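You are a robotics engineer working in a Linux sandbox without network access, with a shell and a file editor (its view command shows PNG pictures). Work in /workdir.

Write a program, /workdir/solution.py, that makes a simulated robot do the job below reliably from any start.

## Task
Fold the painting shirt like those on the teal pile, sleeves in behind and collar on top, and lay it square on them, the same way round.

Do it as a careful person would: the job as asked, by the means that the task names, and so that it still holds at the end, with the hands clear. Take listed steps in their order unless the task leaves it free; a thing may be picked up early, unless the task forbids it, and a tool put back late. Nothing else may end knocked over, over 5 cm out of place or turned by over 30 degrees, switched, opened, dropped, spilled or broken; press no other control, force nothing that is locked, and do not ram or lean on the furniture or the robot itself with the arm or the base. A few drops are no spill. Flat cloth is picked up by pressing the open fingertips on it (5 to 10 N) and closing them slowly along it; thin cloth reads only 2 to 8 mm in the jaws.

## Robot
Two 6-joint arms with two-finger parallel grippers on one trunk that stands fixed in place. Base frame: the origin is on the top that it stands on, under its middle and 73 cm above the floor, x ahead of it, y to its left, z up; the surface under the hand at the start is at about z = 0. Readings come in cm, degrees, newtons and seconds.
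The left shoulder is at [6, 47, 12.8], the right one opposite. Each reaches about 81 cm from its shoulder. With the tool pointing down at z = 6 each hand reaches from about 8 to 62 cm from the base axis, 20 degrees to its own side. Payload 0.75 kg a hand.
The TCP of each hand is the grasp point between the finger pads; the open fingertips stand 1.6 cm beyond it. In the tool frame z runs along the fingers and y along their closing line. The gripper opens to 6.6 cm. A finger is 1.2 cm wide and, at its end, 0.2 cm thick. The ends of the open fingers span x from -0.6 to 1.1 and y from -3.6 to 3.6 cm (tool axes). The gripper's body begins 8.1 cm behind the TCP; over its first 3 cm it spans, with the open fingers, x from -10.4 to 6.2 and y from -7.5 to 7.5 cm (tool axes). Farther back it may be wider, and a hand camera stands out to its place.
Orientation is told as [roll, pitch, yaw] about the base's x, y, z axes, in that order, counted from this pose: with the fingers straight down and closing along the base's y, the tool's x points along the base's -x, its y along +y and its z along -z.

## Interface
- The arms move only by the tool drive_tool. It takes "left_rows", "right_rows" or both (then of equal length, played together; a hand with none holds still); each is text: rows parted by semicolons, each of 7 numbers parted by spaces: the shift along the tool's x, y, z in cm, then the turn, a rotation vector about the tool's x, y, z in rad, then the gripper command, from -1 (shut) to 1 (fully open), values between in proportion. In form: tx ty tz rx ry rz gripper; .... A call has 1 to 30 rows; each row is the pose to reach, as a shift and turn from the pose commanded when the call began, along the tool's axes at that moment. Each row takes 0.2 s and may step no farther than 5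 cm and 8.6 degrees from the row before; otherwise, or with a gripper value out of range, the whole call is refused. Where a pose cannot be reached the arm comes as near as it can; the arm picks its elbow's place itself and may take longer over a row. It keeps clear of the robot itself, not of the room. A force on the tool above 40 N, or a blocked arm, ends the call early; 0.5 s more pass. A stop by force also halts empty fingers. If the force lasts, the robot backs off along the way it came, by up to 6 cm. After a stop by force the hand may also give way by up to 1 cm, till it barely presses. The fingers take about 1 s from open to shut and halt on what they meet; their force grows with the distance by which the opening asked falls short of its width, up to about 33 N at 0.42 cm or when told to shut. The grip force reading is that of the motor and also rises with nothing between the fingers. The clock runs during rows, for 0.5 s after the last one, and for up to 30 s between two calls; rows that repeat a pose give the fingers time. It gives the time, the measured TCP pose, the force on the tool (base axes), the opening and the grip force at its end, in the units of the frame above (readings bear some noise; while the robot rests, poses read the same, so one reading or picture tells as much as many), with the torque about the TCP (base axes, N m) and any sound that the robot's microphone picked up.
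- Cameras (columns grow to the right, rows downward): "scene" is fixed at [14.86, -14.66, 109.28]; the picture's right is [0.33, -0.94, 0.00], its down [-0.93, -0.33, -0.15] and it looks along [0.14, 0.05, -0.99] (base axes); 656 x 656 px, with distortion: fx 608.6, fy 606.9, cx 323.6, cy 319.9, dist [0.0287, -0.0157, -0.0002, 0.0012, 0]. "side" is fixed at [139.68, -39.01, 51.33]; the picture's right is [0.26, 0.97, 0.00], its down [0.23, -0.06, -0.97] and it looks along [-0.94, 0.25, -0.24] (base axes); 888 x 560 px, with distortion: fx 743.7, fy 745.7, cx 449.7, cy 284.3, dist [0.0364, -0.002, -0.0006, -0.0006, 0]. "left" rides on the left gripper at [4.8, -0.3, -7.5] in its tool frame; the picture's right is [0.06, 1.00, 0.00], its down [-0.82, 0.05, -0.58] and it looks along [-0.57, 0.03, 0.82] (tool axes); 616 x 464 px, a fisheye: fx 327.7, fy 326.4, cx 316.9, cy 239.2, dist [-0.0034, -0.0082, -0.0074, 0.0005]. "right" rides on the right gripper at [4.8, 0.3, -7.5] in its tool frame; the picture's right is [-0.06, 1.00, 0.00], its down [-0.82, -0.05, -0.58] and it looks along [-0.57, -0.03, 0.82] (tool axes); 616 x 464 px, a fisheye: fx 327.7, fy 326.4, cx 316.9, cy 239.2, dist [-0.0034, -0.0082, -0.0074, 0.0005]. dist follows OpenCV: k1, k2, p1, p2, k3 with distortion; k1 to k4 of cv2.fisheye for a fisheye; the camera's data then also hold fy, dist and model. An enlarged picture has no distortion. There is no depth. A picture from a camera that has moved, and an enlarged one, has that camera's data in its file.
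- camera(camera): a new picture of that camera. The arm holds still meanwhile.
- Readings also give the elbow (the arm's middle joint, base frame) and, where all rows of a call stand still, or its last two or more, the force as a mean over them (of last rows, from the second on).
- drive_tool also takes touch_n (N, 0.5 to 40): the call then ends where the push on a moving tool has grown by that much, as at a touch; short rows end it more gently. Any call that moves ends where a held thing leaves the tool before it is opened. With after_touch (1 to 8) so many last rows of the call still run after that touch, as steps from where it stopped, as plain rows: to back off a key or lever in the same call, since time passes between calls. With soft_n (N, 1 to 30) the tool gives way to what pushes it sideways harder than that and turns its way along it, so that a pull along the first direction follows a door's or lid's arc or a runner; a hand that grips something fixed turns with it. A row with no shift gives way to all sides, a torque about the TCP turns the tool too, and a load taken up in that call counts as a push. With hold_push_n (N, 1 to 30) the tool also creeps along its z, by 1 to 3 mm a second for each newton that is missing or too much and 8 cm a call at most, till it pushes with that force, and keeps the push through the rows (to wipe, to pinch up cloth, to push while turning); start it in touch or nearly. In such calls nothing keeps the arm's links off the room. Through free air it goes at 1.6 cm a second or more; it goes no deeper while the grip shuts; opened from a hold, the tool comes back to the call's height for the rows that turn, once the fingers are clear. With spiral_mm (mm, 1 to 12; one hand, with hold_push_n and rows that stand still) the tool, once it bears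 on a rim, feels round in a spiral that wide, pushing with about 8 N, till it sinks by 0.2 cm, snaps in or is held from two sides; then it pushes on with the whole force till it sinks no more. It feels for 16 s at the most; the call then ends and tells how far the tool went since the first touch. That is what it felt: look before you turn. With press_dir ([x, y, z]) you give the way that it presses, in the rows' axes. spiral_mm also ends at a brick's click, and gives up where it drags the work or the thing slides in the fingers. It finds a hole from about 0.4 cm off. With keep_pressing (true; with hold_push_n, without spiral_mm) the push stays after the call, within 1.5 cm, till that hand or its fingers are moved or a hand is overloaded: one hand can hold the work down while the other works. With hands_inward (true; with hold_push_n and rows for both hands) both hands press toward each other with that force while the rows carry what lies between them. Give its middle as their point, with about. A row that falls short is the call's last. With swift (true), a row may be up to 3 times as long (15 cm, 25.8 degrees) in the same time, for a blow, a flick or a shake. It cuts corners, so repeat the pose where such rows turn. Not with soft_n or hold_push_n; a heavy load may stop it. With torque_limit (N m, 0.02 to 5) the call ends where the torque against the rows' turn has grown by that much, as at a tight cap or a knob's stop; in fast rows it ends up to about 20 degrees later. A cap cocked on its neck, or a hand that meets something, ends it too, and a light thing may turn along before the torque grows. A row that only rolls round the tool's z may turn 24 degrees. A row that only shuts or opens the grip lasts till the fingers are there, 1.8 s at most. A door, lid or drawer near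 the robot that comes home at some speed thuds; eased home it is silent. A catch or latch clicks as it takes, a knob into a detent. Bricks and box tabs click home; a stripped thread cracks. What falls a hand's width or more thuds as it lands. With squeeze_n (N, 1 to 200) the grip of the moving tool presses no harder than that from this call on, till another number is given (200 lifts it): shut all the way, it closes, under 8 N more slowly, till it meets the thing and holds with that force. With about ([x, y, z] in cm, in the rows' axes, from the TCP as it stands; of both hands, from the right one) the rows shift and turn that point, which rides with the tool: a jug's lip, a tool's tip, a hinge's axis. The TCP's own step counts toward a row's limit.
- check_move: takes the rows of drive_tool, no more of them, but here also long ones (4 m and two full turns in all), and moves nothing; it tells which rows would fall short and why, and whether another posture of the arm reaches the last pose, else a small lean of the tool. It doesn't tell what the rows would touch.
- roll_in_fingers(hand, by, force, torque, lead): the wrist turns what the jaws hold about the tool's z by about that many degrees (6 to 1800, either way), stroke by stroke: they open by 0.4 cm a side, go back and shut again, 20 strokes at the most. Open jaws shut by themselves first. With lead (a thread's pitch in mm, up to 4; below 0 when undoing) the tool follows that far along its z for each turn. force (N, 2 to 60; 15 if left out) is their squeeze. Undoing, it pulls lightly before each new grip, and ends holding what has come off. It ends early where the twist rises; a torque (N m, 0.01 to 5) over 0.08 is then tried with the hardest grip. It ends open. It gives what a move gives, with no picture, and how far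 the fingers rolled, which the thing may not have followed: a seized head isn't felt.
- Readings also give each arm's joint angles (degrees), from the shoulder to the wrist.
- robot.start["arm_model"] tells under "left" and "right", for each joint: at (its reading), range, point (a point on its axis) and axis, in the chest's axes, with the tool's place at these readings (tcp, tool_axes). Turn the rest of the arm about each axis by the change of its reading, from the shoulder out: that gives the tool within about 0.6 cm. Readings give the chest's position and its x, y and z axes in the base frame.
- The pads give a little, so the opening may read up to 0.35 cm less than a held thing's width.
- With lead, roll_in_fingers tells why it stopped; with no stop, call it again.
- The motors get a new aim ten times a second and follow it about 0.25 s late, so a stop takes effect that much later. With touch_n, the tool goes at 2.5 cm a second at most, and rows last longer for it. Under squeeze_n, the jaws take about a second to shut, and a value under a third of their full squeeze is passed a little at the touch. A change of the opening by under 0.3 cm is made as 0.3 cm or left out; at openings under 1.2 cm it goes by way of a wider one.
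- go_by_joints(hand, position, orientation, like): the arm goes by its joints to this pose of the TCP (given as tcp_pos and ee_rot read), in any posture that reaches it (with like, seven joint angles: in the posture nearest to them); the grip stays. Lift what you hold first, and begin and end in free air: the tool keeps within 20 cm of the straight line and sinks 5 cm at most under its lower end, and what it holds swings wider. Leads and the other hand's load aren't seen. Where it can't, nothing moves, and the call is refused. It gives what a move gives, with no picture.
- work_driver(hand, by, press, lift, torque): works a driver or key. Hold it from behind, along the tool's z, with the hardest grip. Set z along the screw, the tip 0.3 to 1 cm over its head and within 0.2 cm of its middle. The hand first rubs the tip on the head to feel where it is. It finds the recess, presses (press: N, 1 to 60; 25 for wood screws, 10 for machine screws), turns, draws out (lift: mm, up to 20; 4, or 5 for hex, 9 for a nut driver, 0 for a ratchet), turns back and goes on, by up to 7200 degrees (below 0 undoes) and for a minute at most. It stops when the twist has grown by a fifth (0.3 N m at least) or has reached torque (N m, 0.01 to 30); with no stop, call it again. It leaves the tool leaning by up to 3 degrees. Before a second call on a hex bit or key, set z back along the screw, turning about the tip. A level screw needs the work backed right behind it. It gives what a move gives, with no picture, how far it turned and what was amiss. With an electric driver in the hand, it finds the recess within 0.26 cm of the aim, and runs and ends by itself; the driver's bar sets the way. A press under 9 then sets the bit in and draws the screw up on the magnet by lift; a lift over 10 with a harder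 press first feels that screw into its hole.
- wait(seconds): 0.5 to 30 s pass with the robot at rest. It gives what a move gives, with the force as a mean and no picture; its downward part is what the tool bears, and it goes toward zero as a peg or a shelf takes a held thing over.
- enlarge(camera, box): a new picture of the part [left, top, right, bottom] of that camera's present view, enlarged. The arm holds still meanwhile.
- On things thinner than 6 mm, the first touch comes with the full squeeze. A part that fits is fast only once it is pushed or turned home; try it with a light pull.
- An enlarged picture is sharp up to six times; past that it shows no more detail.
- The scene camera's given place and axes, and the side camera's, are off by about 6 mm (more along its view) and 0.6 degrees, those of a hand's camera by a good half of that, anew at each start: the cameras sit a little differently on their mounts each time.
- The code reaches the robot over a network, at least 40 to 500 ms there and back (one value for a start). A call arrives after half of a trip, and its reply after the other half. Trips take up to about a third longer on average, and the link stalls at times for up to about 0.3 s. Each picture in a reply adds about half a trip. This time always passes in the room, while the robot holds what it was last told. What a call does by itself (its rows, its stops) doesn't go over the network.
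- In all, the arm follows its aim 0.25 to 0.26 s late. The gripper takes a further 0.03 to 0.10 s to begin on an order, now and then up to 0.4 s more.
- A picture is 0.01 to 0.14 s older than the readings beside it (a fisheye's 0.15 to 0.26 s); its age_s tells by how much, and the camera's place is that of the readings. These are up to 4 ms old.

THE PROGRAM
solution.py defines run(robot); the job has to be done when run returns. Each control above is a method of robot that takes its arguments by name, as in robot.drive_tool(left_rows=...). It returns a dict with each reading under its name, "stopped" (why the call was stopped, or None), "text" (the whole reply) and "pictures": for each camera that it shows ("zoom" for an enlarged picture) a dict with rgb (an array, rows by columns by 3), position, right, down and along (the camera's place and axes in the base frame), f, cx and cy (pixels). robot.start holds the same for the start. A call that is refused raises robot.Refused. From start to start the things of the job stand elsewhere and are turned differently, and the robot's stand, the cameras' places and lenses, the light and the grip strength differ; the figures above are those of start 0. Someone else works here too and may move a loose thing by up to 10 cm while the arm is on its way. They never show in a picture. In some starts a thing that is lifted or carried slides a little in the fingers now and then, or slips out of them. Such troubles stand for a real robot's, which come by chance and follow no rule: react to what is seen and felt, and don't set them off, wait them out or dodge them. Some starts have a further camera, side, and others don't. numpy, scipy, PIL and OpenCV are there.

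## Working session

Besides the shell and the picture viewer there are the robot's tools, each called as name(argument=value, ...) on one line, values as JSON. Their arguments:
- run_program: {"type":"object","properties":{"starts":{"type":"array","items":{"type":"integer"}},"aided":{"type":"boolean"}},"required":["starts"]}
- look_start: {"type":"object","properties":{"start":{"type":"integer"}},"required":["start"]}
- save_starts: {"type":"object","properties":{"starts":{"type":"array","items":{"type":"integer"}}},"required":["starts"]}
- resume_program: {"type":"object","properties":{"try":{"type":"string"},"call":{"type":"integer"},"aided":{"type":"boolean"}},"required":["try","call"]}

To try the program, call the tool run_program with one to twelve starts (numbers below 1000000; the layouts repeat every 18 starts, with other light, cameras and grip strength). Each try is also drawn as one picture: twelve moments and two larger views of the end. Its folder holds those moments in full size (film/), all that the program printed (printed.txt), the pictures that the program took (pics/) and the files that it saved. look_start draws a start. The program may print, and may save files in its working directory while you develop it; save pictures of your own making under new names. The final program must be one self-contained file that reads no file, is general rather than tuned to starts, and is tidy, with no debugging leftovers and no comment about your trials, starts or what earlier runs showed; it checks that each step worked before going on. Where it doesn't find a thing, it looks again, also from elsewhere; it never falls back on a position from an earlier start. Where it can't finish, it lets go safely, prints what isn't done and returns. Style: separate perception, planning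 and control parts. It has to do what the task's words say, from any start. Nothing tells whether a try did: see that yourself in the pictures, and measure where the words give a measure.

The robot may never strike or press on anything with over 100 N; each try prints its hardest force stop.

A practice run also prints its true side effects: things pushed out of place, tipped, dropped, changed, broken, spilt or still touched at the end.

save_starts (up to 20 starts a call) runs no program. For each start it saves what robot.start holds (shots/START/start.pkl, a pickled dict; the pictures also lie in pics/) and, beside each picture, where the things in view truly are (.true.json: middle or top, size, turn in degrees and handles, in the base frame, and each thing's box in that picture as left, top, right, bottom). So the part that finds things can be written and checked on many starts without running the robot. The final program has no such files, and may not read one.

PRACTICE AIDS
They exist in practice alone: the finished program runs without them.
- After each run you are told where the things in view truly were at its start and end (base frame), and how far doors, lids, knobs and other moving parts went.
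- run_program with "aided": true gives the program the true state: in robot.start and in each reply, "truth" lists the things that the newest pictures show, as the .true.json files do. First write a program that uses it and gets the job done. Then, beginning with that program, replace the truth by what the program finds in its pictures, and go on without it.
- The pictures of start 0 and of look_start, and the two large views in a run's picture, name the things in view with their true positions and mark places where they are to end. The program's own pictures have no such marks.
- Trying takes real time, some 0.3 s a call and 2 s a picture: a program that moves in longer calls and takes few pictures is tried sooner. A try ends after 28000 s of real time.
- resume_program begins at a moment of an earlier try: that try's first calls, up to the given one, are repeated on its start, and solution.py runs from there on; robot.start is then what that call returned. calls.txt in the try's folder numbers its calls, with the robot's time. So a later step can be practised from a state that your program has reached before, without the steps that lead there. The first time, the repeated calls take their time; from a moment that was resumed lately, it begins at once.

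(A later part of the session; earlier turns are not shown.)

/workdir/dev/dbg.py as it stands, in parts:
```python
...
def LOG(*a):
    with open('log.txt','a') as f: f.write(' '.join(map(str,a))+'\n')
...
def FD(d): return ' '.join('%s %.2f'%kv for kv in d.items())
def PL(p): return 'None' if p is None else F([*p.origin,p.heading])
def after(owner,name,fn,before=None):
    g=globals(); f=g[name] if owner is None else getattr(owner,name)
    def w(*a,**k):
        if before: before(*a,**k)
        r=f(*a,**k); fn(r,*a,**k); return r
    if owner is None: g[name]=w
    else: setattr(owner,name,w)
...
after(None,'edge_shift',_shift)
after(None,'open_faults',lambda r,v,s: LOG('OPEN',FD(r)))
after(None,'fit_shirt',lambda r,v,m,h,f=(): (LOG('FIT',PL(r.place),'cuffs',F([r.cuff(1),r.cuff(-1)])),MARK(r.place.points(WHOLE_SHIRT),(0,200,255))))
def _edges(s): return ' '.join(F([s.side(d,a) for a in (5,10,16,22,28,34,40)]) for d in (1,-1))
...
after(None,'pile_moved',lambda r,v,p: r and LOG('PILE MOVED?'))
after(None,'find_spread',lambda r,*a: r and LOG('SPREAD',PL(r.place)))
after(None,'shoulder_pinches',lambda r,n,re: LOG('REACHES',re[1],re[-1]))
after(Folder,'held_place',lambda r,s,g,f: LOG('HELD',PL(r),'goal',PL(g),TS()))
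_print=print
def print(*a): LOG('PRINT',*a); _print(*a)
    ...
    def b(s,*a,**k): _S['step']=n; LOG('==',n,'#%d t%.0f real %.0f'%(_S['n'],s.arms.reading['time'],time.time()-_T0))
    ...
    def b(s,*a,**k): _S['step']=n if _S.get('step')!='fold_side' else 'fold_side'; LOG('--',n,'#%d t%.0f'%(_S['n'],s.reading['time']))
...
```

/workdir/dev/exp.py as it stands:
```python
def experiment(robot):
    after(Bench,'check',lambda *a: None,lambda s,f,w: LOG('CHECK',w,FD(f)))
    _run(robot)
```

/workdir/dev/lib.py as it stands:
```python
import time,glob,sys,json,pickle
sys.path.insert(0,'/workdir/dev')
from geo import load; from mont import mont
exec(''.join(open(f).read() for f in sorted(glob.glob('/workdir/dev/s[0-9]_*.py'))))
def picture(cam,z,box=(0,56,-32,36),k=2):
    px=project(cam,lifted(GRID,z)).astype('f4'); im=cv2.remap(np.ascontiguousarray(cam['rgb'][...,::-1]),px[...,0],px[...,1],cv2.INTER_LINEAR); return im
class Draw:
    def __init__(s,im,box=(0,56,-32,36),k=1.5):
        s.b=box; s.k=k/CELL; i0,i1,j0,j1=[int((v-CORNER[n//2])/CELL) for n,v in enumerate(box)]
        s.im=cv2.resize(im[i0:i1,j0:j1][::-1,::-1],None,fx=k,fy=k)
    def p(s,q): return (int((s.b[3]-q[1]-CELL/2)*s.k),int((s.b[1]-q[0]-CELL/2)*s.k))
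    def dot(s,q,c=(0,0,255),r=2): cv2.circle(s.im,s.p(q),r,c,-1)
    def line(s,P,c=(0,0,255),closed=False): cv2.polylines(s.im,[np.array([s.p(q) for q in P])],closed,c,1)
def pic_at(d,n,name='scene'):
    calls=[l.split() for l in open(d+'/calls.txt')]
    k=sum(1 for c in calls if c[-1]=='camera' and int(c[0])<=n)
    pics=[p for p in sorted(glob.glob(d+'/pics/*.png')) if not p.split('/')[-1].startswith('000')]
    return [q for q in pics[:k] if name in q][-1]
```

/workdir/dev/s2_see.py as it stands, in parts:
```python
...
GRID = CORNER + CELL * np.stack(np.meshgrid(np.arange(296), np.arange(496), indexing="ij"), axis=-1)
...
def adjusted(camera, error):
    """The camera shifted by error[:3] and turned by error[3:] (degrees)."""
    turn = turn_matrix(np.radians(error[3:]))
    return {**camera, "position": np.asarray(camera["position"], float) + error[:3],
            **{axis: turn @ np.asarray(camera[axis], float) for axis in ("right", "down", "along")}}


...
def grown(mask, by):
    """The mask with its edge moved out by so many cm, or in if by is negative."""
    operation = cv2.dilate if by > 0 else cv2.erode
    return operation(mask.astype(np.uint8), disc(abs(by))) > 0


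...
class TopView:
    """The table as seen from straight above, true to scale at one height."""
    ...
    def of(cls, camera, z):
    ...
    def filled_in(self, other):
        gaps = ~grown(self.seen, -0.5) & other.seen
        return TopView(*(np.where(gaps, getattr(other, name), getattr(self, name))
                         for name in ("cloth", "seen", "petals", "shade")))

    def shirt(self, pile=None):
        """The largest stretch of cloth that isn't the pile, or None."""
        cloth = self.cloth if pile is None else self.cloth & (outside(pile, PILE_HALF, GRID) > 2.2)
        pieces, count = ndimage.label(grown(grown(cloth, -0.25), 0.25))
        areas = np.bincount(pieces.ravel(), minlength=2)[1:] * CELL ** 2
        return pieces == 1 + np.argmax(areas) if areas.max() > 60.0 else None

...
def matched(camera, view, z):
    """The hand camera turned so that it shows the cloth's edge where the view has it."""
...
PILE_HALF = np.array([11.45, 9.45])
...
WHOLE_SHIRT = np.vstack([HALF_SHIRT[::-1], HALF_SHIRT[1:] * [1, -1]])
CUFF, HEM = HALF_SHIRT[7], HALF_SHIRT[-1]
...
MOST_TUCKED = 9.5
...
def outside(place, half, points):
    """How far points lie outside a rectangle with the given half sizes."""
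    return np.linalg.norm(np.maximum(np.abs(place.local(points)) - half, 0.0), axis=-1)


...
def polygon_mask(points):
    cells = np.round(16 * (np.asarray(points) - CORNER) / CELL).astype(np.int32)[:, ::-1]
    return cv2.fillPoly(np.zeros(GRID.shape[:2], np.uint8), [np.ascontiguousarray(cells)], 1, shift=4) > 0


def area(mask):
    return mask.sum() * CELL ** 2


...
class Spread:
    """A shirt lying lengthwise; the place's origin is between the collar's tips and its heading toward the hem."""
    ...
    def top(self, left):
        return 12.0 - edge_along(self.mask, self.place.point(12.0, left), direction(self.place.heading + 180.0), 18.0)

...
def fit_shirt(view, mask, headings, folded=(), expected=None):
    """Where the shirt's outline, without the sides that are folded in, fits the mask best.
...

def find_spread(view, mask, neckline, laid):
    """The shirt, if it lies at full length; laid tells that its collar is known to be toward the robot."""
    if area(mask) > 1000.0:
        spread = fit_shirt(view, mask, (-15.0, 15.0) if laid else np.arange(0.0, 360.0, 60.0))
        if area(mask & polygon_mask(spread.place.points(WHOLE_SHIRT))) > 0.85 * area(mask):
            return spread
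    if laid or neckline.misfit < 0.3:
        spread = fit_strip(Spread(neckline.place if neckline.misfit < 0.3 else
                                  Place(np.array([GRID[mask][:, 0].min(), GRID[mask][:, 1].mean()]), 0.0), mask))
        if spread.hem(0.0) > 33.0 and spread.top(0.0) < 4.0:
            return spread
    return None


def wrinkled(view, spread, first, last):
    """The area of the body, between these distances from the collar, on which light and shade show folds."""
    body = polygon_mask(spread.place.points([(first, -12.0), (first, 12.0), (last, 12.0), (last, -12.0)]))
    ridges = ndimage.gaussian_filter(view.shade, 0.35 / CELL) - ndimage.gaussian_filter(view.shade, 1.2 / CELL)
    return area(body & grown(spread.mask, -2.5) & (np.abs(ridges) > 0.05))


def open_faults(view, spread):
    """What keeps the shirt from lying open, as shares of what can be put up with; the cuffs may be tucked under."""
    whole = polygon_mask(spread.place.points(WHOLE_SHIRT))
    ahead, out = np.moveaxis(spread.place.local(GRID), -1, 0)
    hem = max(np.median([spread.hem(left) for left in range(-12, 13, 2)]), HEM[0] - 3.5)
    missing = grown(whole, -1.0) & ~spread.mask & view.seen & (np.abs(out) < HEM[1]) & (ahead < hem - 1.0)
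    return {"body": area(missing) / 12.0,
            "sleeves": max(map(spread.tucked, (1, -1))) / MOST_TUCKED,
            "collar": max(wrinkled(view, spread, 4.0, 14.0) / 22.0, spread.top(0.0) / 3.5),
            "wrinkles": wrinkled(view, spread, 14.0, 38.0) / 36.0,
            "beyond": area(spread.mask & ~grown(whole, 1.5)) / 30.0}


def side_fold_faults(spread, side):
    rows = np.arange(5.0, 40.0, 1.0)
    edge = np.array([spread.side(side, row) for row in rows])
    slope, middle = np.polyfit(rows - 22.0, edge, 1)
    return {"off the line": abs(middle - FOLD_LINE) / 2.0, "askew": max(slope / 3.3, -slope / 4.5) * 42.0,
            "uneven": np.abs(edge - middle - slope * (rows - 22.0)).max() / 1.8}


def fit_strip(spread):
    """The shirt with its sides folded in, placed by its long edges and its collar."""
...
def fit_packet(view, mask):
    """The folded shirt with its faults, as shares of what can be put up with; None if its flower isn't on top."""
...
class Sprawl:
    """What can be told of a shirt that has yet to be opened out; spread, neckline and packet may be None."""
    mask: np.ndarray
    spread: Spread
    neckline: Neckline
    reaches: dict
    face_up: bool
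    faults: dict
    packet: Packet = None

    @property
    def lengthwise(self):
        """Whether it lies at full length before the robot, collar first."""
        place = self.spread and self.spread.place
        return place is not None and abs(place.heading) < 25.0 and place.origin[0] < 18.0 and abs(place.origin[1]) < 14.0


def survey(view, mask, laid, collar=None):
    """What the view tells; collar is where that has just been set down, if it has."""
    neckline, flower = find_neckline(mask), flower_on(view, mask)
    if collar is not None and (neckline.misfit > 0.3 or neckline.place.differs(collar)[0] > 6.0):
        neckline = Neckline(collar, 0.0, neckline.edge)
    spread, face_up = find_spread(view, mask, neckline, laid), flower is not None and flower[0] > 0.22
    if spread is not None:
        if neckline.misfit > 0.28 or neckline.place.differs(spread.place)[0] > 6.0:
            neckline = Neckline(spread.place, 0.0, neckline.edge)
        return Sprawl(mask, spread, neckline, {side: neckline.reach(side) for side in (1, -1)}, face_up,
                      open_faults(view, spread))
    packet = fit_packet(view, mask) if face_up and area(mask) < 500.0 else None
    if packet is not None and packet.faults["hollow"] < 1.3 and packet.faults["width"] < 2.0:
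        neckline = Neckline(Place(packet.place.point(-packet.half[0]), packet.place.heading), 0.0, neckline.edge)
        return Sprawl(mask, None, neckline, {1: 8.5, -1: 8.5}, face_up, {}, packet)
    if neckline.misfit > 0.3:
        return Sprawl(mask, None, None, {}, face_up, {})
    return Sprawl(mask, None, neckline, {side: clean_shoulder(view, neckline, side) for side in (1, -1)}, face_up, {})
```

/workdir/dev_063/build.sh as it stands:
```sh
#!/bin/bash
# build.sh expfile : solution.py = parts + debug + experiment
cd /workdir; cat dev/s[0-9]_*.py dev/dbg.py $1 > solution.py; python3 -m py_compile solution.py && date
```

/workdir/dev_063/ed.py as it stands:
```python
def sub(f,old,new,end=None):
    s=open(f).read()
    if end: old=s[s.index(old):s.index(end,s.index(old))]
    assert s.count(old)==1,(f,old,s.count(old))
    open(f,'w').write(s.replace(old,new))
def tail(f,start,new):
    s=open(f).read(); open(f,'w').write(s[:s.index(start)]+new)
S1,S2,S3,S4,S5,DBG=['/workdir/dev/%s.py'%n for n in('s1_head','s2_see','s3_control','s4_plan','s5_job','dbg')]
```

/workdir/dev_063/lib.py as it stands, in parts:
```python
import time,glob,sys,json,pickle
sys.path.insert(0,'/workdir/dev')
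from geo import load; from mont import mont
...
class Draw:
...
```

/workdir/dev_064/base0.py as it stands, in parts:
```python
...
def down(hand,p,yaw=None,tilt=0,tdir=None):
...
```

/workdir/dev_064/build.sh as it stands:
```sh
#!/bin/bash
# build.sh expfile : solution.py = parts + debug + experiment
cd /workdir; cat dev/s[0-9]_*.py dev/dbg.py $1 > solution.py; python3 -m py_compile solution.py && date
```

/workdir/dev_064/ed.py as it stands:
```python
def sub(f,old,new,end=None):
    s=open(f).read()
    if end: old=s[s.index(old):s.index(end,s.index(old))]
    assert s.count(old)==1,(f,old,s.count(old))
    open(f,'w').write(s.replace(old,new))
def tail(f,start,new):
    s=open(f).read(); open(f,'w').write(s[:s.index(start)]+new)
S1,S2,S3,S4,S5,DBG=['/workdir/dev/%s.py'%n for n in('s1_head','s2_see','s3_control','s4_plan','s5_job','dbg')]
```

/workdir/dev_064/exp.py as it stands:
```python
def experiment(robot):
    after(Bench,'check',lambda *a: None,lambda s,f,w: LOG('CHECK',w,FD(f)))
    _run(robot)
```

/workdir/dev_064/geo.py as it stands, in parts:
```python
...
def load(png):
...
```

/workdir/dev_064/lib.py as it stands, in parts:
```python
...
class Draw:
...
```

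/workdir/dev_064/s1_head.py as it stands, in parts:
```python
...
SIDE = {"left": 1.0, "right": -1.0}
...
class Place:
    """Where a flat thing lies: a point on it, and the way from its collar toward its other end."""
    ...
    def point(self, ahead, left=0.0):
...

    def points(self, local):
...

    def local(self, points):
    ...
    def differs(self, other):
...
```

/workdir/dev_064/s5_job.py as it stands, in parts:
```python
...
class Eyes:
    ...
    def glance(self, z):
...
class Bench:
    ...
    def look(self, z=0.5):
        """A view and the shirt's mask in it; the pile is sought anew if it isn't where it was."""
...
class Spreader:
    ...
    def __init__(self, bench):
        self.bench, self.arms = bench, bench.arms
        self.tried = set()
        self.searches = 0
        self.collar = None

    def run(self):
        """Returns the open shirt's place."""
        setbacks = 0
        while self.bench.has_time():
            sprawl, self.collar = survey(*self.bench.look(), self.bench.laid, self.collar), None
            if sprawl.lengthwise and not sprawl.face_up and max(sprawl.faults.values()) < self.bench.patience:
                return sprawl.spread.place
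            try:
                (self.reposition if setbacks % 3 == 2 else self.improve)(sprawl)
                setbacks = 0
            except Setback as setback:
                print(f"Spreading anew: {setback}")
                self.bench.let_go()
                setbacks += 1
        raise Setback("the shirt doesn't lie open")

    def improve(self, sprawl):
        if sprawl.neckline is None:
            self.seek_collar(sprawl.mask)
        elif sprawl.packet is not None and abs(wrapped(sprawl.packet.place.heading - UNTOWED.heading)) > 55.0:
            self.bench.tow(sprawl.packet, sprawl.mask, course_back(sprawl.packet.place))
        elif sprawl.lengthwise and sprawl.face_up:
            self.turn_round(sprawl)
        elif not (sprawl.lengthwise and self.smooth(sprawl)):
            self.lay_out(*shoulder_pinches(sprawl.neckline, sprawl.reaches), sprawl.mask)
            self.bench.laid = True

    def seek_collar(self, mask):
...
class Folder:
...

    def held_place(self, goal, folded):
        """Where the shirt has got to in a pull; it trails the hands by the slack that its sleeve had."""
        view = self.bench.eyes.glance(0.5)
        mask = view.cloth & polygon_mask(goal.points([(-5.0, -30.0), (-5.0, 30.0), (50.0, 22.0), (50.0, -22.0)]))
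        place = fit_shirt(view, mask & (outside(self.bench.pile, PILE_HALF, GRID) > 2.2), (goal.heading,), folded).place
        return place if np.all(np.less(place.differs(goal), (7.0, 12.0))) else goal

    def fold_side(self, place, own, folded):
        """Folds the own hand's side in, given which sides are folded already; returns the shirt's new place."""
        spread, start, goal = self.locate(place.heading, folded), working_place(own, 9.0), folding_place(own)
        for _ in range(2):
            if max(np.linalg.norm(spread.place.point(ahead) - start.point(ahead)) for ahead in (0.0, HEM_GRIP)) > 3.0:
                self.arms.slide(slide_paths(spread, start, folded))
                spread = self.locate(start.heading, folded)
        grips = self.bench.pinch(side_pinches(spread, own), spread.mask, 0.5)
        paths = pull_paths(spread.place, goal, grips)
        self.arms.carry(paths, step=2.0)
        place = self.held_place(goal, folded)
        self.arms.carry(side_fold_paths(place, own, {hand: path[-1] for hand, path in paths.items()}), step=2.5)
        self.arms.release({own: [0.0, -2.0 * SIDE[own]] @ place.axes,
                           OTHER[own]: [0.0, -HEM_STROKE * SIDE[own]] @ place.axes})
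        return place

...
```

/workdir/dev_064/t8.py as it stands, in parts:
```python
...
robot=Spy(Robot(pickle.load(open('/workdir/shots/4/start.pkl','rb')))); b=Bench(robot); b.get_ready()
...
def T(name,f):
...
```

```bash
cd /workdir/dev; python3 - <<'E'
from ed import *
sub(S5,'''    def held_place(self, goal, folded):''','''    def held_place(self, goal, own, folded):
        """Where the shirt has got to in a pull; it trails the hands by the slack that its sleeve had."""
        view, expected = self.bench.eyes.glance(0.5), Place(goal.point(1.1, -1.3 * SIDE[own]), goal.heading)
        mask = view.cloth & polygon_mask(goal.points([(-5.0, -30.0), (-5.0, 30.0), (50.0, 22.0), (50.0, -22.0)]))
        place = fit_shirt(view, mask & (outside(self.bench.pile, PILE_HALF, GRID) > 2.2),
                          (goal.heading - 2.0, goal.heading + 3.0), folded, expected).place
        return place if np.all(np.less(place.differs(expected), (4.5, 8.0))) else expected

''',end="    def fold_side(self")
sub(S5,"self.held_place(goal, folded)","self.held_place(goal, own, folded)")
sub(DBG,"lambda r,s,g,f: LOG('HELD'","lambda r,s,g,o,f: LOG('HELD'")
sub(DBG,"lambda r,v,m,h,f=(): (LOG('FIT'","lambda r,*a: (LOG('FIT'")

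sub(S2,'''def find_spread(view, mask, neckline, laid):''','''def uncovered(view, spread):
    """The area of the open shirt's body that shows no cloth."""
    ahead, out = np.moveaxis(spread.place.local(GRID), -1, 0)
    hem = max(np.median([spread.hem(left) for left in range(-12, 13, 2)]), HEM[0] - 3.5)
    body = grown(polygon_mask(spread.place.points(WHOLE_SHIRT)), -1.0) & (np.abs(out) < HEM[1]) & (ahead < hem - 1.0)
    return area(body & ~spread.mask & view.seen)


def find_spread(view, mask, neckline, laid):
    """The shirt, if it lies at full length, and whether it shows which end is the collar.

    laid tells that the collar has been set down toward the robot.
    """
    whole = None
    if area(mask) > 1000.0:
        whole = fit_shirt(view, mask, (-15.0, 15.0) if laid else np.arange(0.0, 360.0, 60.0))
        if area(mask & polygon_mask(whole.place.points(WHOLE_SHIRT))) < 0.85 * area(mask):
            whole = None
        elif uncovered(view, whole) < 72.0:
            return whole, True
    shown = neckline.misfit < (0.28 if laid else 0.3)
    if shown:
        spread = Spread(neckline.place, mask)
    elif laid:
        spread = whole or fit_strip(Spread(Place(np.array([GRID[mask][:, 0].min(), GRID[mask][:, 1].mean()]), 0.0), mask))
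    else:
        return None, False
    return spread if spread.hem(0.0) > 33.0 and spread.top(0.0) < 4.0 else None, shown


''',end="def wrinkled(")
sub(S2,'''def open_faults(view, spread):''','''def open_faults(view, spread, leniency):
    """What keeps the shirt from lying open, as shares of what can be put up with; the cuffs may be tucked under."""
    return {"body": uncovered(view, spread) / 12.0,
            "sleeves": max(map(spread.tucked, (1, -1))) / MOST_TUCKED,
            "collar": max(wrinkled(view, spread, 4.0, 14.0) / 22.0 / leniency, spread.top(0.0) / 3.5),
            "wrinkles": wrinkled(view, spread, 14.0, 38.0) / 36.0 / leniency,
            "beyond": area(spread.mask & ~grown(polygon_mask(spread.place.points(WHOLE_SHIRT)), 1.5)) / 30.0}


''',end="def side_fold_faults(")
sub(S2,'''    face_up: bool
    faults: dict
    packet: Packet = None
''','''    face_up: bool
    faults: dict
    packet: Packet = None
    sure: bool = True
''')
sub(S2,'''def survey(view, mask, laid, collar=None):
    """What the view tells; collar is where that has just been set down, if it has."""''','''def survey(view, mask, laid, collar, leniency):
    """What the view tells; collar is None or where that has just been set down."""''')
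sub(S2,"    spread, face_up = find_spread(view, mask, neckline, laid), flower is not None and flower[0] > 0.22\n",
"    (spread, sure), face_up = find_spread(view, mask, neckline, laid), flower is not None and flower[0] > 0.22\n")
sub(S2,"open_faults(view, spread))","open_faults(view, spread, leniency), sure=sure)")
sub(S5,'''        self.searches = 0
        self.collar = None
''','''        self.searches = 0
        self.layings = 0
        self.guesses = 0
        self.collar = None
''')
sub(S5,'''        """Returns the open shirt's place."""''','''        """Returns the open shirt's place; faint creases that outlast several layings are put up with."""''')
sub(S5,'''            sprawl, self.collar = survey(*self.bench.look(), self.bench.laid, self.collar), None
''','''            leniency = 1.0 + 0.3 * max(self.layings - 2, 0)
            sprawl, self.collar = survey(*self.bench.look(), self.bench.laid, self.collar, leniency), None
''')
sub(S5,'''            self.bench.laid = True
''','''            self.layings += 1
            self.guesses = 0 if sprawl.sure else self.guesses + 1
            self.bench.laid = self.guesses < 3
''')
sub(DBG,"lambda r,v,s: LOG('OPEN',FD(r))","lambda r,v,s,l: LOG('OPEN',FD(r))")
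sub(DBG,"lambda r,*a: r and LOG('SPREAD',PL(r.place))","lambda r,*a: r[0] and LOG('SPREAD',PL(r[0].place),r[1])")
E
sed -n '/^def survey/,$p' s2_see.py; cat t8.py | head -50; grep -n "survey\|find_spread\|open_faults" *.py | grep -v "^s[0-9]\|dbg"
```

```text
def survey(view, mask, laid, collar, leniency):
    """What the view tells; collar is None or where that has just been set down."""
    neckline, flower = find_neckline(mask), flower_on(view, mask)
    if collar is not None and (neckline.misfit > 0.3 or neckline.place.differs(collar)[0] > 6.0):
        neckline = Neckline(collar, 0.0, neckline.edge)
    (spread, sure), face_up = find_spread(view, mask, neckline, laid), flower is not None and flower[0] > 0.22
    if spread is not None:
        if neckline.misfit > 0.28 or neckline.place.differs(spread.place)[0] > 6.0:
            neckline = Neckline(spread.place, 0.0, neckline.edge)
        return Sprawl(mask, spread, neckline, {side: neckline.reach(side) for side in (1, -1)}, face_up,
                      open_faults(view, spread, leniency), sure=sure)
    packet = fit_packet(view, mask) if face_up and area(mask) < 500.0 else None
    if packet is not None and packet.faults["hollow"] < 1.3 and packet.faults["width"] < 2.0:
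        neckline = Neckline(Place(packet.place.point(-packet.half[0]), packet.place.heading), 0.0, neckline.edge)
        return Sprawl(mask, None, neckline, {1: 8.5, -1: 8.5}, face_up, {}, packet)
    if neckline.misfit > 0.3:
        return Sprawl(mask, None, None, {}, face_up, {})
    return Sprawl(mask, None, neckline, {side: clean_shoulder(view, neckline, side) for side in (1, -1)}, face_up, {})
"""runs the later stages against the mock robot with made-up views"""
import sys,os; sys.argv=['x','4']; os.environ['N']='4000'
src=open('/workdir/dev/smoke.py').read(); exec(src[:src.index("runpy.run_path")])
g={}; exec(open('/workdir/solution.py').read(),g); globals().update({k:v for k,v in g.items() if k not in('R','D','s')})
robot=Spy(Robot(pickle.load(open('/workdir/shots/4/start.pkl','rb')))); b=Bench(robot); b.get_ready()
def view(mask,flowers=()):
    pet=np.zeros(mask.shape)
    for f in flowers:
        L=f.local(GRID); r=np.hypot(L[...,0],L[...,1]); pet+=(r<4.8)*np.cos(4*np.arctan2(L[...,1],L[...,0]))
    return TopView(mask,np.ones_like(mask),pet,np.zeros(mask.shape))
def show(*seq):
    it=iter(seq); st={}
    def nxt(*a):
        st['v']=next(it,st.get('v')); return st['v'],st['v'].cloth
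    b.look=nxt; b.eyes.whole_stack=nxt; b.eyes.shirt=nxt; b.eyes.glance=lambda z: st['v']
def P(x,y,h): return Place(np.array([x,y],float),h)
def whole(p,folded=()):
    m=polygon_mask(p.points(WHOLE_SHIRT))
    for s in folded: m&=s*p.local(GRID)[...,1]<9.3
    return view(m)
def packet(p): return view(polygon_mask(p.points(PILE_HALF*[[1,1],[1,-1],[-1,-1],[-1,1]])),[Place(p.point(6.1),p.heading)])
def T(name,f):
    try: print(name,f())
    except Setback as e: print(name,'SETBACK',e)
show(whole(P(6,0,0))); sp=Spreader(b); T('spread',sp.run); sv=survey(*b.look(),True)
T('repos',lambda:sp.reposition(sv)); T('turn',lambda:sp.turn_round(sv)); T('lay',lambda:sp.improve(sv))
sv.reaches[1]=8; sv.faults['collar']=2
for i in range(4): T('smooth',lambda:sp.smooth(sv))
for i in range(3): T('seek',lambda:sp.seek_collar(sv.mask))
sv.spread=None; T('repos',lambda:sp.reposition(sv))
f=Folder(b); show(whole(P(6,0,0)),whole(P(5.8,-9,0))); T('side',lambda:f.fold_side(P(6,0,0),'left',()))
show(whole(P(5.8,-3,0),(1,)),whole(P(5.8,9,0),(1,))); T('side',lambda:f.fold_side(P(6,0,0),'right',(1,)))
show(whole(P(5.8,1,2),(1,-1))); T('half',lambda:f.fold_in_half(P(5.8,1,2)))
k=Stacker(b); pk=P(14.5,-13,28); show(packet(P(38,2,180)),packet(pk)); r=k.turn_packet(); print('towed')
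b.eyes.stack=lambda near=None: near; T('dock',lambda:k.dock_pile(*r)); print(b.pile)
show(packet(pk),packet(b.pile)); T('climb',k.lay_on_pile); k.whole_stack=lambda near: near; T('undo',k.undo); print(b.pile,k.home)
for pk in (P(14.5,-13,28),P(17,-16,40),P(13,-11,15),P(24,-20,-60),P(30,-5,100)):
    show(packet(pk)); sv=survey(*b.look(),False); T('towback',lambda:sp.improve(sv)); print(b.arms.aim['right'].tip.round(1),b.arms.aim['right'].yaw)
    g=tow_pinch(sv.packet).pose; path,_=tow_path(sv.packet,g,course_back(sv.packet.place)); print([ (int(np.linalg.norm(p.lean)),int(wrapped(p.yaw-bearing(outward('right',p.tip))))) for p in path[::3]])
t2.py:5:v=TopView.of(c,0.5); m=v.shirt(); n=find_neckline(m); s=fit_open(m,n); print(n.place,n.misfit,s.place,open_faults(s))
t4.py:6:        t=time.time(); c=load(f); v=TopView.of(c,0.5); m=v.shirt(find_stack(TopView.of(c,4.2))); n=find_neckline(m); sp=fit_open(v,m,n); fa=open_faults(v,sp)
t7.py:11:        nk=find_neckline(mask); sp=find_spread(view,mask,nk,True)
t7.py:13:        print(d[-11:],os.path.basename(v),'moved' if pile_moved(view,pile) else '','neck %.2f'%nk.misfit,'clean',clean_shoulder(view,nk,1),clean_shoulder(view,nk,-1),'open',s,sp and ' '.join('%.1f'%x for x in open_faults(view,sp).values()))
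t8.py:25:show(whole(P(6,0,0))); sp=Spreader(b); T('spread',sp.run); sv=survey(*b.look(),True)
t8.py:38:    show(packet(pk)); sv=survey(*b.look(),False); T('towback',lambda:sp.improve(sv)); print(b.arms.aim['right'].tip.round(1),b.arms.aim['right'].yaw)
```

```bash
cd /workdir/dev; python3 - <<'E'
from ed import *
sub(S2,'''    whole = None
    if area(mask) > 1000.0:''','''    whole, shown = None, neckline.misfit < (0.28 if laid else 0.3)
    if area(mask) > 1000.0:''')
sub(S2,'''        elif uncovered(view, whole) < 72.0:
            return whole, True
    shown = neckline.misfit < (0.28 if laid else 0.3)
''','''        elif uncovered(view, whole) < 72.0 or (shown and whole.place.differs(neckline.place)[0] < 4.0):
            return whole, True
''')
sub('t8.py',"sv=survey(*b.look(),True)","sv=survey(*b.look(),True,None,1.0)")
sub('t8.py',"sv=survey(*b.look(),False)","sv=survey(*b.look(),False,None,1.0)")
open(DBG,'a').write("after(Eyes,'whole_stack',lambda r,s: _S.get('step')=='return_pile' and fit_packet(*r))\n")
E
cat > t32.py <<'E'
"""replays the survey on the views of a run"""
from lib import *
import re
class Rob:
    pass
for d in sys.argv[1:]:
    d='/workdir/runs/'+d; T=open(d+'/log.txt').read(); L=T.splitlines()
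    err=np.array(json.loads(re.search(r'calib 1 (\[.*\])',T)[1])); pile=json.loads(re.search(r"\nstack (\[.*?\])",T)[1]); pile=Place(np.array(pile[:2]),pile[2])
    calls=[l.split() for l in open(d+'/calls.txt')]; cams=[int(c[0]) for c in calls if c[-1]=='camera']
    pics=[p for p in sorted(glob.glob(d+'/pics/*.png')) if not p.split('/')[-1].startswith('000')]
    for i,l in enumerate(L):
        if not l.startswith('neck '): continue
        k=next((x for x in L[i-1:max(i-6,0):-1] if x.startswith('look')),''); m=re.search(r'#(\d+) area (\d+).*neck(\[\S+\]) top',k)
        if not m or int(m[2])<800: continue
        n=int(m[1]); tn=np.array(json.loads(m[3]))[:2]; mine=[p for p,c in zip(pics,cams) if c<=n]; j=max(j for j,p in enumerate(mine) if 'scene' in p)
        view=TopView.of(adjusted(load(mine[j]),err),0.5)
        for p in mine[j+1:]: view=view.filled_in(TopView.of(matched(load(p),view,0.5),0.5))
        out=[]
        for laid in (True,False):
            s=survey(view,view.shirt(pile),laid,None,1.0)
            out.append('none' if s.neckline is None else 'err %4.1f %s%s%s body %.0f'%(np.linalg.norm(s.neckline.place.origin-tn),'L' if s.lengthwise else '-','S' if s.sure else '-','F' if s.face_up else '-',s.faults.get('body',-1)))
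        print(d[-11:],n,l.split()[2],' | '.join(out))
E
python3 t32.py 064_start78 & python3 t32.py 062_start43 057_start26 > /tmp/o2; wait; cat /tmp/o2
```

```text
064_start78 48 0.24 err  0.9 LS- body 4 | err  0.9 LS- body 4
064_start78 71 0.22 err  0.7 LS- body 1 | err  0.7 LS- body 1
064_start78 94 0.20 err  0.7 LS- body 0 | err  0.7 LS- body 0
064_start78 155 0.19 err  0.6 LS- body 16 | err  0.6 LS- body 16
064_start78 165 0.20 err  0.6 LS- body 16 | err  0.6 LS- body 16
064_start78 175 0.18 err  0.6 LS- body 17 | err  0.6 LS- body 17
064_start78 195 0.15 err  0.6 LS- body 15 | err  0.6 LS- body 17
064_start78 218 0.39 err 39.2 L-F body 16 | none
064_start78 224 0.40 err 39.1 L-F body 15 | none
064_start78 274 0.24 err  1.5 -S- body 11 | err  1.5 -S- body 11
064_start78 291 0.21 err  1.6 -S- body 10 | err  1.6 -S- body 10
064_start78 314 0.17 err  1.8 -S- body 9 | err  1.8 -S- body 9
064_start78 331 0.15 err  1.8 -S- body 7 | err  1.8 -S- body 7
064_start78 358 0.19 err  1.6 -S- body 9 | err  1.6 -S- body 7
064_start78 375 0.18 err  1.7 -S- body 10 | err  1.7 -S- body 8
064_start78 398 0.42 err 39.6 L-- body 16 | none
064_start78 421 0.42 err 38.9 L-- body 14 | none
064_start78 444 0.33 err 43.0 L-- body 14 | none
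064_start78 453 0.31 err 42.8 L-- body 12 | none
064_start78 462 0.31 err 37.8 --- body 13 | none
064_start78 490 0.45 err 38.6 L-- body 14 | none
064_start78 513 0.40 err 41.8 L-- body 11 | none
064_start78 522 0.34 err 41.9 L-- body 11 | none
064_start78 531 0.32 err 42.5 --- body 9 | none
064_start78 533 0.32 err 42.5 --- body 9 | none
064_start78 535 0.32 err 42.6 --- body 9 | none
064_start78 555 0.38 err 42.7 --- body 8 | none
064_start78 565 0.38 err 42.7 --- body 8 | none
064_start78 575 0.37 err 42.6 --- body 8 | none
062_start43 36 0.34 err  1.6 L-- body 11 | none
062_start43 55 0.21 err  1.4 LS- body 1 | err  1.4 LS- body 1
062_start43 74 0.17 err  1.3 LS- body 0 | err  1.3 LS- body 0
062_start43 237 0.38 err  1.2 L-F body 28 | none
062_start43 300 0.34 err 16.8 L-F body 12 | none
062_start43 302 0.33 err 16.8 L-F body 12 | none
062_start43 341 0.24 err  2.0 -S- body -1 | err  2.0 -S- body -1
062_start43 343 0.24 err  2.0 -S- body -1 | err  2.0 -S- body -1
062_start43 345 0.24 err  2.0 -S- body -1 | err  2.0 -S- body -1
062_start43 357 0.20 err  2.1 -S- body -1 | err  2.1 -S- body -1
062_start43 359 0.20 err  2.1 -S- body -1 | err  2.1 -S- body -1
062_start43 361 0.20 err  2.1 -S- body -1 | err  2.1 -S- body -1Traceback (most recent call last):
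  File "/workdir/dev/t32.py", line 8, in <module>
    err=np.array(json.loads(re.search(r'calib 1 (\[.*\])',T)[1])); pile=json.loads(re.search(r"\nstack (\[.*?\])",T)[1]); pile=Place(np.array(pile[:2]),pile[2])
                            ~~~~~~~~~~~~~~~~~~~~~~~~~~~~~~~~^^^
TypeError: 'NoneType' object is not subscriptable
```

```bash
cd /workdir; dev/build.sh dev/exp.py && N=150 python3 dev/smoke.py 2>&1 | tail -4; python3 dev/t8.py 2>&1 | tail -32 | cut -c1-150; rm -rf dev_065; cp -r dev dev_065
```

```text
PRINT EXC KeyboardInterrupt()
END #182 real 3
EXC KeyboardInterrupt()
smooth True
smooth True
smooth True
smooth False
seek None
seek None
seek None
repos None
side Place(origin=array([ 5.8626576 , -7.21526395]), heading=np.float64(-2.5745443311144243))
side Place(origin=array([6.80663704, 1.37356539]), heading=4.0)
half None
towed
dock None
Place(origin=array([40.05915519,  2.74056301]), heading=np.float64(28.029650270869173))
climb None
undo SETBACK there is no way to slide the pile
Place(origin=array([40.05915519,  2.74056301]), heading=np.float64(28.029650270869173)) Place(origin=array([30.6961899 , 37.96205157]), heading=np.flo
towback None
[15.3 -0.7 10.8] -84.41349359462768
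[(0, 53), (27, 66), (14, 43), (0, 18), (0, -11), (0, -47), (0, -90), (0, -133), (4, -163)]
towback None
[15.4 -0.7 10.8] -84.50197229440707
[(0, 67), (30, 74), (19, 51), (1, 27), (0, 0), (0, -33), (0, -74), (0, -119), (2, -158)]
towback None
[15.5 -0.7 10.8] -84.53934572165991
[(0, 39), (24, 60), (9, 37), (0, 12), (0, -16), (0, -52), (0, -94), (0, -135), (3, -163)]
towback None
[15.1 -0.6 10.8] -80.87124642208477
[(0, -5), (0, -28), (4, -77), (8, -132), (0, -138), (3, -163)]
towback None
[15.2 -0.5 10.8] -84.2133456744479
[(5, 122), (10, 109), (29, 109), (17, 130), (1, -163), (5, -163)]
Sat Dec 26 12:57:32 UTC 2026
```

run_program(starts=[79,80,81,82,83,84,85,86,87,88,89,90], aided=true)

```text
start 79: the program ran to its end; ended at 531 s after 259 calls; force stops 0; side effects: none; picture: runs/065_start79/film.png
truly, at the start (base frame, cm): teal painting shirt middle [34.7, 10.2, 3.2], its own corners (two of the hem, then the upper outer ends) [[27.2, 13.0, 0.1], [34.2, 10.8, 0.1], [35.2, -0.8, 0.1], [32.8, 19.5, 0.1]], the middle of its top edge [41.4, 4.8, 0.5], 20% lying open; folded teal shirt middle [32.5, 35.8, 3.1], turned 82.0 degrees; folded teal shirt middle [31.5, 36.2, 1.0], turned 79.0 degrees
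truly, at the end (base frame, cm): teal painting shirt middle [33.3, 35.2, 5.4], its own corners (two of the hem, then the upper outer ends) [[23.7, 34.0, 4.8], [24.2, 39.0, 5.1], [30.1, 40.2, 5.0], [32.1, 26.0, 5.5]], the middle of its top edge [22.4, 37.2, 4.7], 28% lying open; folded teal shirt middle [32.5, 34.9, 3.1], turned 85.0 degrees; folded teal shirt middle [31.3, 35.0, 1.0], turned 86.0 degrees; scented lotus leaflet middle [9.3, 84.8, 8.3], turned 90.0 degrees

start 80: the program ran to its end; ended at 423 s after 236 calls; force stops 0; side effects: none; picture: runs/065_start80/film.png
truly, at the start (base frame, cm): teal painting shirt middle [22.6, 19.9, 3.2], its own corners (two of the hem, then the upper outer ends) [[14.7, 19.4, 0.1], [21.9, 20.3, 0.1], [27.7, 10.2, 0.1], [17.0, 27.5, 0.1]], the middle of its top edge [31.0, 17.8, 0.5], 20% lying open; folded teal shirt middle [38.3, 40.7, 3.1], turned 94.0 degrees; folded teal shirt middle [37.1, 40.1, 1.0], turned 91.0 degrees
truly, at the end (base frame, cm): teal painting shirt middle [38.7, 40.2, 5.3], its own corners (two of the hem, then the upper outer ends) [[30.7, 34.7, 5.1], [29.3, 42.8, 5.1], [37.9, 41.0, 5.3], [34.1, 36.5, 4.7]], the middle of its top edge [27.4, 40.7, 4.3], 29% lying open; folded teal shirt middle [37.5, 40.1, 3.1], turned 91.0 degrees; folded teal shirt middle [36.3, 39.1, 1.0], turned 93.0 degrees

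start 81: the program ran to its end; ended at 393 s after 238 calls; force stops 0; side effects: none; picture: runs/065_start81/film.png
truly, at the start (base frame, cm): teal painting shirt middle [27.6, 25.2, 3.2], its own corners (two of the hem, then the upper outer ends) [[19.8, 23.6, 0.1], [26.8, 25.4, 0.1], [33.9, 16.1, 0.1], [21.0, 32.0, 0.1]], the middle of its top edge [36.2, 24.1, 0.5], 20% lying open; folded teal shirt middle [38.9, 50.9, 3.1], turned 66.0 degrees; folded teal shirt middle [38.0, 50.5, 1.0], turned 63.0 degrees
truly, at the end (base frame, cm): teal painting shirt middle [38.2, 50.6, 5.5], its own corners (two of the hem, then the upper outer ends) [[29.3, 50.5, 5.4], [36.3, 63.2, 3.9], [36.0, 55.1, 5.1], [37.7, 45.0, 5.0]], the middle of its top edge [27.5, 55.7, 4.3], 29% lying open; folded teal shirt middle [37.7, 51.5, 3.1], turned 68.0 degrees; folded teal shirt middle [36.5, 51.3, 1.0], turned 66.0 degrees

start 82: the program ran to its end; ended at 923 s after 453 calls; force stops 0; side effects: smock pile was pushed out of place; picture: runs/065_start82/film.png
truly, at the start (base frame, cm): teal painting shirt middle [19.6, 10.9, 3.2], its own corners (two of the hem, then the upper outer ends) [[12.2, 13.8, 0.1], [19.1, 11.5, 0.1], [19.9, -0.1, 0.1], [17.8, 20.2, 0.1]], the middle of its top edge [26.2, 5.4, 0.5], 21% lying open; folded teal shirt middle [32.5, 46.0, 3.1], turned 92.0 degrees; folded teal shirt middle [31.5, 45.6, 1.0], turned 89.0 degrees
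truly, at the end (base frame, cm): teal painting shirt middle [15.1, -11.5, 1.4], its own corners (two of the hem, then the upper outer ends) [[11.2, -18.6, 0.8], [8.5, -13.9, 0.8], [10.7, -6.0, 2.9], [11.3, -13.6, 1.3]], the middle of its top edge [3.3, -13.9, 0.2], 29% lying open
This attempt has failed: the folded shirt isn't neat (fold)
EXC KeyboardInterrupt()

start 83: the program ran to its end; ended at 642 s after 347 calls; force stops 0; side effects: none; picture: runs/065_start83/film.png
truly, at the start (base frame, cm): teal painting shirt middle [23.2, 17.7, 3.2], its own corners (two of the hem, then the upper outer ends) [[15.4, 19.3, 0.1], [22.7, 18.2, 0.1], [25.5, 6.9, 0.1], [19.8, 26.6, 0.1]], the middle of its top edge [30.8, 13.4, 0.5], 20% lying open; folded teal shirt middle [32.1, 39.4, 3.1], turned 110.0 degrees; folded teal shirt middle [31.2, 38.5, 1.0], turned 107.0 degrees
truly, at the end (base frame, cm): teal painting shirt middle [34.5, 37.5, 5.4], its own corners (two of the hem, then the upper outer ends) [[25.9, 31.8, 5.4], [26.3, 36.1, 4.7], [29.8, 36.0, 4.7], [35.9, 34.3, 5.2]], the middle of its top edge [22.9, 36.7, 4.0], 29% lying open; folded teal shirt middle [34.5, 37.4, 3.1], turned 93.0 degrees; folded teal shirt middle [33.1, 36.7, 1.0], turned 94.0 degrees; scented lotus leaflet middle [9.3, 84.8, 8.3], turned 90.0 degrees
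Drawing anew: the jaws took too little cloth

start 84: the program ran to its end; ended at 481 s after 242 calls; force stops 0; side effects: none; picture: runs/065_start84/film.png
truly, at the start (base frame, cm): teal painting shirt middle [28.2, 23.0, 3.2], its own corners (two of the hem, then the upper outer ends) [[20.3, 23.6, 0.1], [27.6, 23.4, 0.1], [31.7, 12.5, 0.1], [23.9, 31.4, 0.1]], the middle of its top edge [36.2, 19.6, 0.5], 21% lying open; folded teal shirt middle [33.6, 43.0, 3.1], turned 65.0 degrees; folded teal shirt middle [32.7, 42.5, 1.0], turned 63.0 degrees
truly, at the end (base frame, cm): teal painting shirt middle [33.5, 43.0, 5.4], its own corners (two of the hem, then the upper outer ends) [[24.3, 42.7, 5.1], [26.3, 50.1, 5.1], [30.6, 42.5, 4.8], [32.6, 46.4, 5.8]], the middle of its top edge [22.7, 46.4, 4.3], 28% lying open; folded teal shirt middle [33.0, 42.6, 3.1], turned 70.0 degrees; folded teal shirt middle [31.9, 42.9, 1.0], turned 70.0 degrees

start 85: the program ran to its end; ended at 845 s after 529 calls; force stops 2, the hardest at 51 N; side effects: smock is still touched; picture: runs/065_start85/film.png
truly, at the start (base frame, cm): teal painting shirt middle [21.2, 13.4, 3.2], its own corners (two of the hem, then the upper outer ends) [[13.4, 11.9, 0.1], [20.5, 13.6, 0.1], [27.3, 4.2, 0.1], [14.8, 20.3, 0.1]], the middle of its top edge [29.8, 12.2, 0.5], 20% lying open; folded teal shirt middle [30.4, 40.1, 3.1], turned 82.0 degrees; folded teal shirt middle [29.4, 40.5, 1.0], turned 79.0 degrees
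truly, at the end (base frame, cm): teal painting shirt middle [31.6, 4.1, 1.8], its own corners (two of the hem, then the upper outer ends) [[29.9, 3.0, 4.8], [28.7, -5.1, 2.6], [35.9, 3.3, 2.0], [45.6, -0.3, 0.9]], the middle of its top edge [25.1, 1.3, 2.0], 27% lying open; folded teal shirt middle [29.4, 40.5, 1.0], turned 79.0 degrees; folded teal shirt middle [30.4, 40.1, 3.1], turned 82.0 degrees
Once more: the jaws took too little cloth
Once more: the jaws took too little cloth
Once more: the jaws took too little cloth
This attempt has failed: the jaws don't hold the cloth
Spreading anew: stopped in row 3 (left hand): the force on the tool passed its limit at 51 N (the readings are from after the stop) (hand on the other arm); the commanded pose is now the measured one
Spreading anew: the left hand can't reach [ 16.  -22.2   0. ]
Spreading anew: the left hand can't reach [ 15.9 -22.3   0. ]
Spreading anew: the right hand can't reach [14.8 16.3  0. ]
Spreading anew: the right hand can't reach [14.8 16.3  0. ]
EXC KeyboardInterrupt()

start 86: the program ran to its end; ended at 491 s after 262 calls; force stops 0; side effects: none; picture: runs/065_start86/film.png
truly, at the start (base frame, cm): teal painting shirt middle [30.6, 12.6, 3.2], its own corners (two of the hem, then the upper outer ends) [[22.9, 14.4, 0.1], [30.1, 13.1, 0.1], [32.7, 1.8, 0.1], [27.5, 21.5, 0.1]], the middle of its top edge [38.1, 8.1, 0.5], 21% lying open; folded teal shirt middle [34.8, 39.1, 3.1], turned 104.0 degrees; folded teal shirt middle [33.8, 37.8, 1.0], turned 101.0 degrees
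truly, at the end (base frame, cm): teal painting shirt middle [35.3, 37.7, 5.4], its own corners (two of the hem, then the upper outer ends) [[25.6, 29.9, 5.9], [25.2, 44.8, 5.6], [39.2, 39.3, 4.6], [35.2, 38.4, 5.1]], the middle of its top edge [25.6, 35.5, 4.7], 28% lying open; folded teal shirt middle [35.4, 38.2, 3.1], turned 102.0 degrees; folded teal shirt middle [34.3, 37.0, 1.0], turned 102.0 degrees; scented lotus leaflet middle [9.3, 84.8, 8.3], turned 90.0 degrees

start 87: the program ran to its end; ended at 379 s after 211 calls; force stops 0; side effects: none; picture: runs/065_start87/film.png
truly, at the start (base frame, cm): teal painting shirt middle [32.7, 15.9, 3.2], its own corners (two of the hem, then the upper outer ends) [[24.8, 16.4, 0.1], [32.1, 16.3, 0.1], [36.4, 5.5, 0.1], [28.2, 24.2, 0.1]], the middle of its top edge [40.8, 12.6, 0.5], 21% lying open; folded teal shirt middle [34.2, 38.3, 3.1], turned 68.0 degrees; folded teal shirt middle [33.3, 37.8, 1.0], turned 65.0 degrees
truly, at the end (base frame, cm): teal painting shirt middle [33.3, 38.8, 5.3], its own corners (two of the hem, then the upper outer ends) [[24.6, 40.3, 5.1], [26.1, 45.6, 5.1], [30.2, 43.6, 4.9], [31.9, 40.8, 4.6]], the middle of its top edge [23.0, 41.6, 4.5], 29% lying open; folded teal shirt middle [33.7, 38.5, 3.1], turned 68.0 degrees; folded teal shirt middle [32.5, 38.6, 1.0], turned 68.0 degrees

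start 88: the program ran to its end; ended at 394 s after 236 calls; force stops 0; side effects: none; picture: runs/065_start88/film.png
truly, at the start (base frame, cm): teal painting shirt middle [16.4, 21.5, 3.2], its own corners (two of the hem, then the upper outer ends) [[8.6, 20.2, 0.1], [15.7, 21.8, 0.1], [22.3, 12.1, 0.1], [10.2, 28.6, 0.1]], the middle of its top edge [25.0, 20.0, 0.5], 21% lying open; folded teal shirt middle [31.2, 40.7, 3.1], turned 94.0 degrees; folded teal shirt middle [30.0, 40.1, 1.0], turned 91.0 degrees
truly, at the end (base frame, cm): teal painting shirt middle [33.6, 38.9, 5.3], its own corners (two of the hem, then the upper outer ends) [[24.1, 35.0, 5.1], [23.6, 44.0, 5.2], [29.6, 41.2, 4.6], [34.3, 32.0, 5.2]], the middle of its top edge [22.5, 38.2, 4.4], 28% lying open; folded teal shirt middle [33.0, 39.3, 3.1], turned 94.0 degrees; folded teal shirt middle [31.6, 38.6, 1.0], turned 94.0 degrees

start 89: the program ran to its end; ended at 580 s after 310 calls; force stops 0; side effects: none; picture: runs/065_start89/film.png
truly, at the start (base frame, cm): teal painting shirt middle [24.3, 17.4, 3.2], its own corners (two of the hem, then the upper outer ends) [[16.4, 16.9, 0.1], [23.6, 17.8, 0.1], [29.3, 7.6, 0.1], [18.7, 25.1, 0.1]], the middle of its top edge [32.7, 15.3, 0.5], 20% lying open; folded teal shirt middle [35.6, 45.5, 3.1], turned 89.0 degrees; folded teal shirt middle [34.6, 45.3, 1.0], turned 86.0 degrees
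truly, at the end (base frame, cm): teal painting shirt middle [35.3, 45.7, 5.4], its own corners (two of the hem, then the upper outer ends) [[27.1, 39.8, 5.5], [28.2, 47.6, 5.0], [32.7, 48.8, 6.0], [31.4, 44.2, 4.6]], the middle of its top edge [23.3, 45.9, 4.0], 30% lying open; folded teal shirt middle [34.8, 45.2, 1.0], turned 87.0 degrees
Spreading anew: stopped in row 10 (right hand): the held thing left the tool; the commanded pose is now the measured one

start 90: the program ran to its end; ended at 410 s after 250 calls; force stops 0; side effects: none; picture: runs/065_start90/film.png
truly, at the start (base frame, cm): teal painting shirt middle [31.2, 23.9, 3.2], its own corners (two of the hem, then the upper outer ends) [[23.6, 21.7, 0.1], [30.5, 24.1, 0.1], [38.2, 15.3, 0.1], [24.2, 30.2, 0.1]], the middle of its top edge [39.9, 23.5, 0.5], 20% lying open; folded teal shirt middle [34.0, 47.7, 3.1], turned 104.0 degrees; folded teal shirt middle [33.0, 46.5, 1.0], turned 101.0 degrees
truly, at the end (base frame, cm): teal painting shirt middle [33.9, 46.7, 5.4], its own corners (two of the hem, then the upper outer ends) [[26.8, 41.4, 5.6], [25.5, 52.6, 5.8], [29.9, 45.3, 5.6], [34.2, 48.4, 4.6]], the middle of its top edge [23.3, 42.4, 4.2], 29% lying open; folded teal shirt middle [33.8, 46.7, 3.1], turned 104.0 degrees; folded teal shirt middle [32.7, 45.9, 1.0], turned 104.0 degrees
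```

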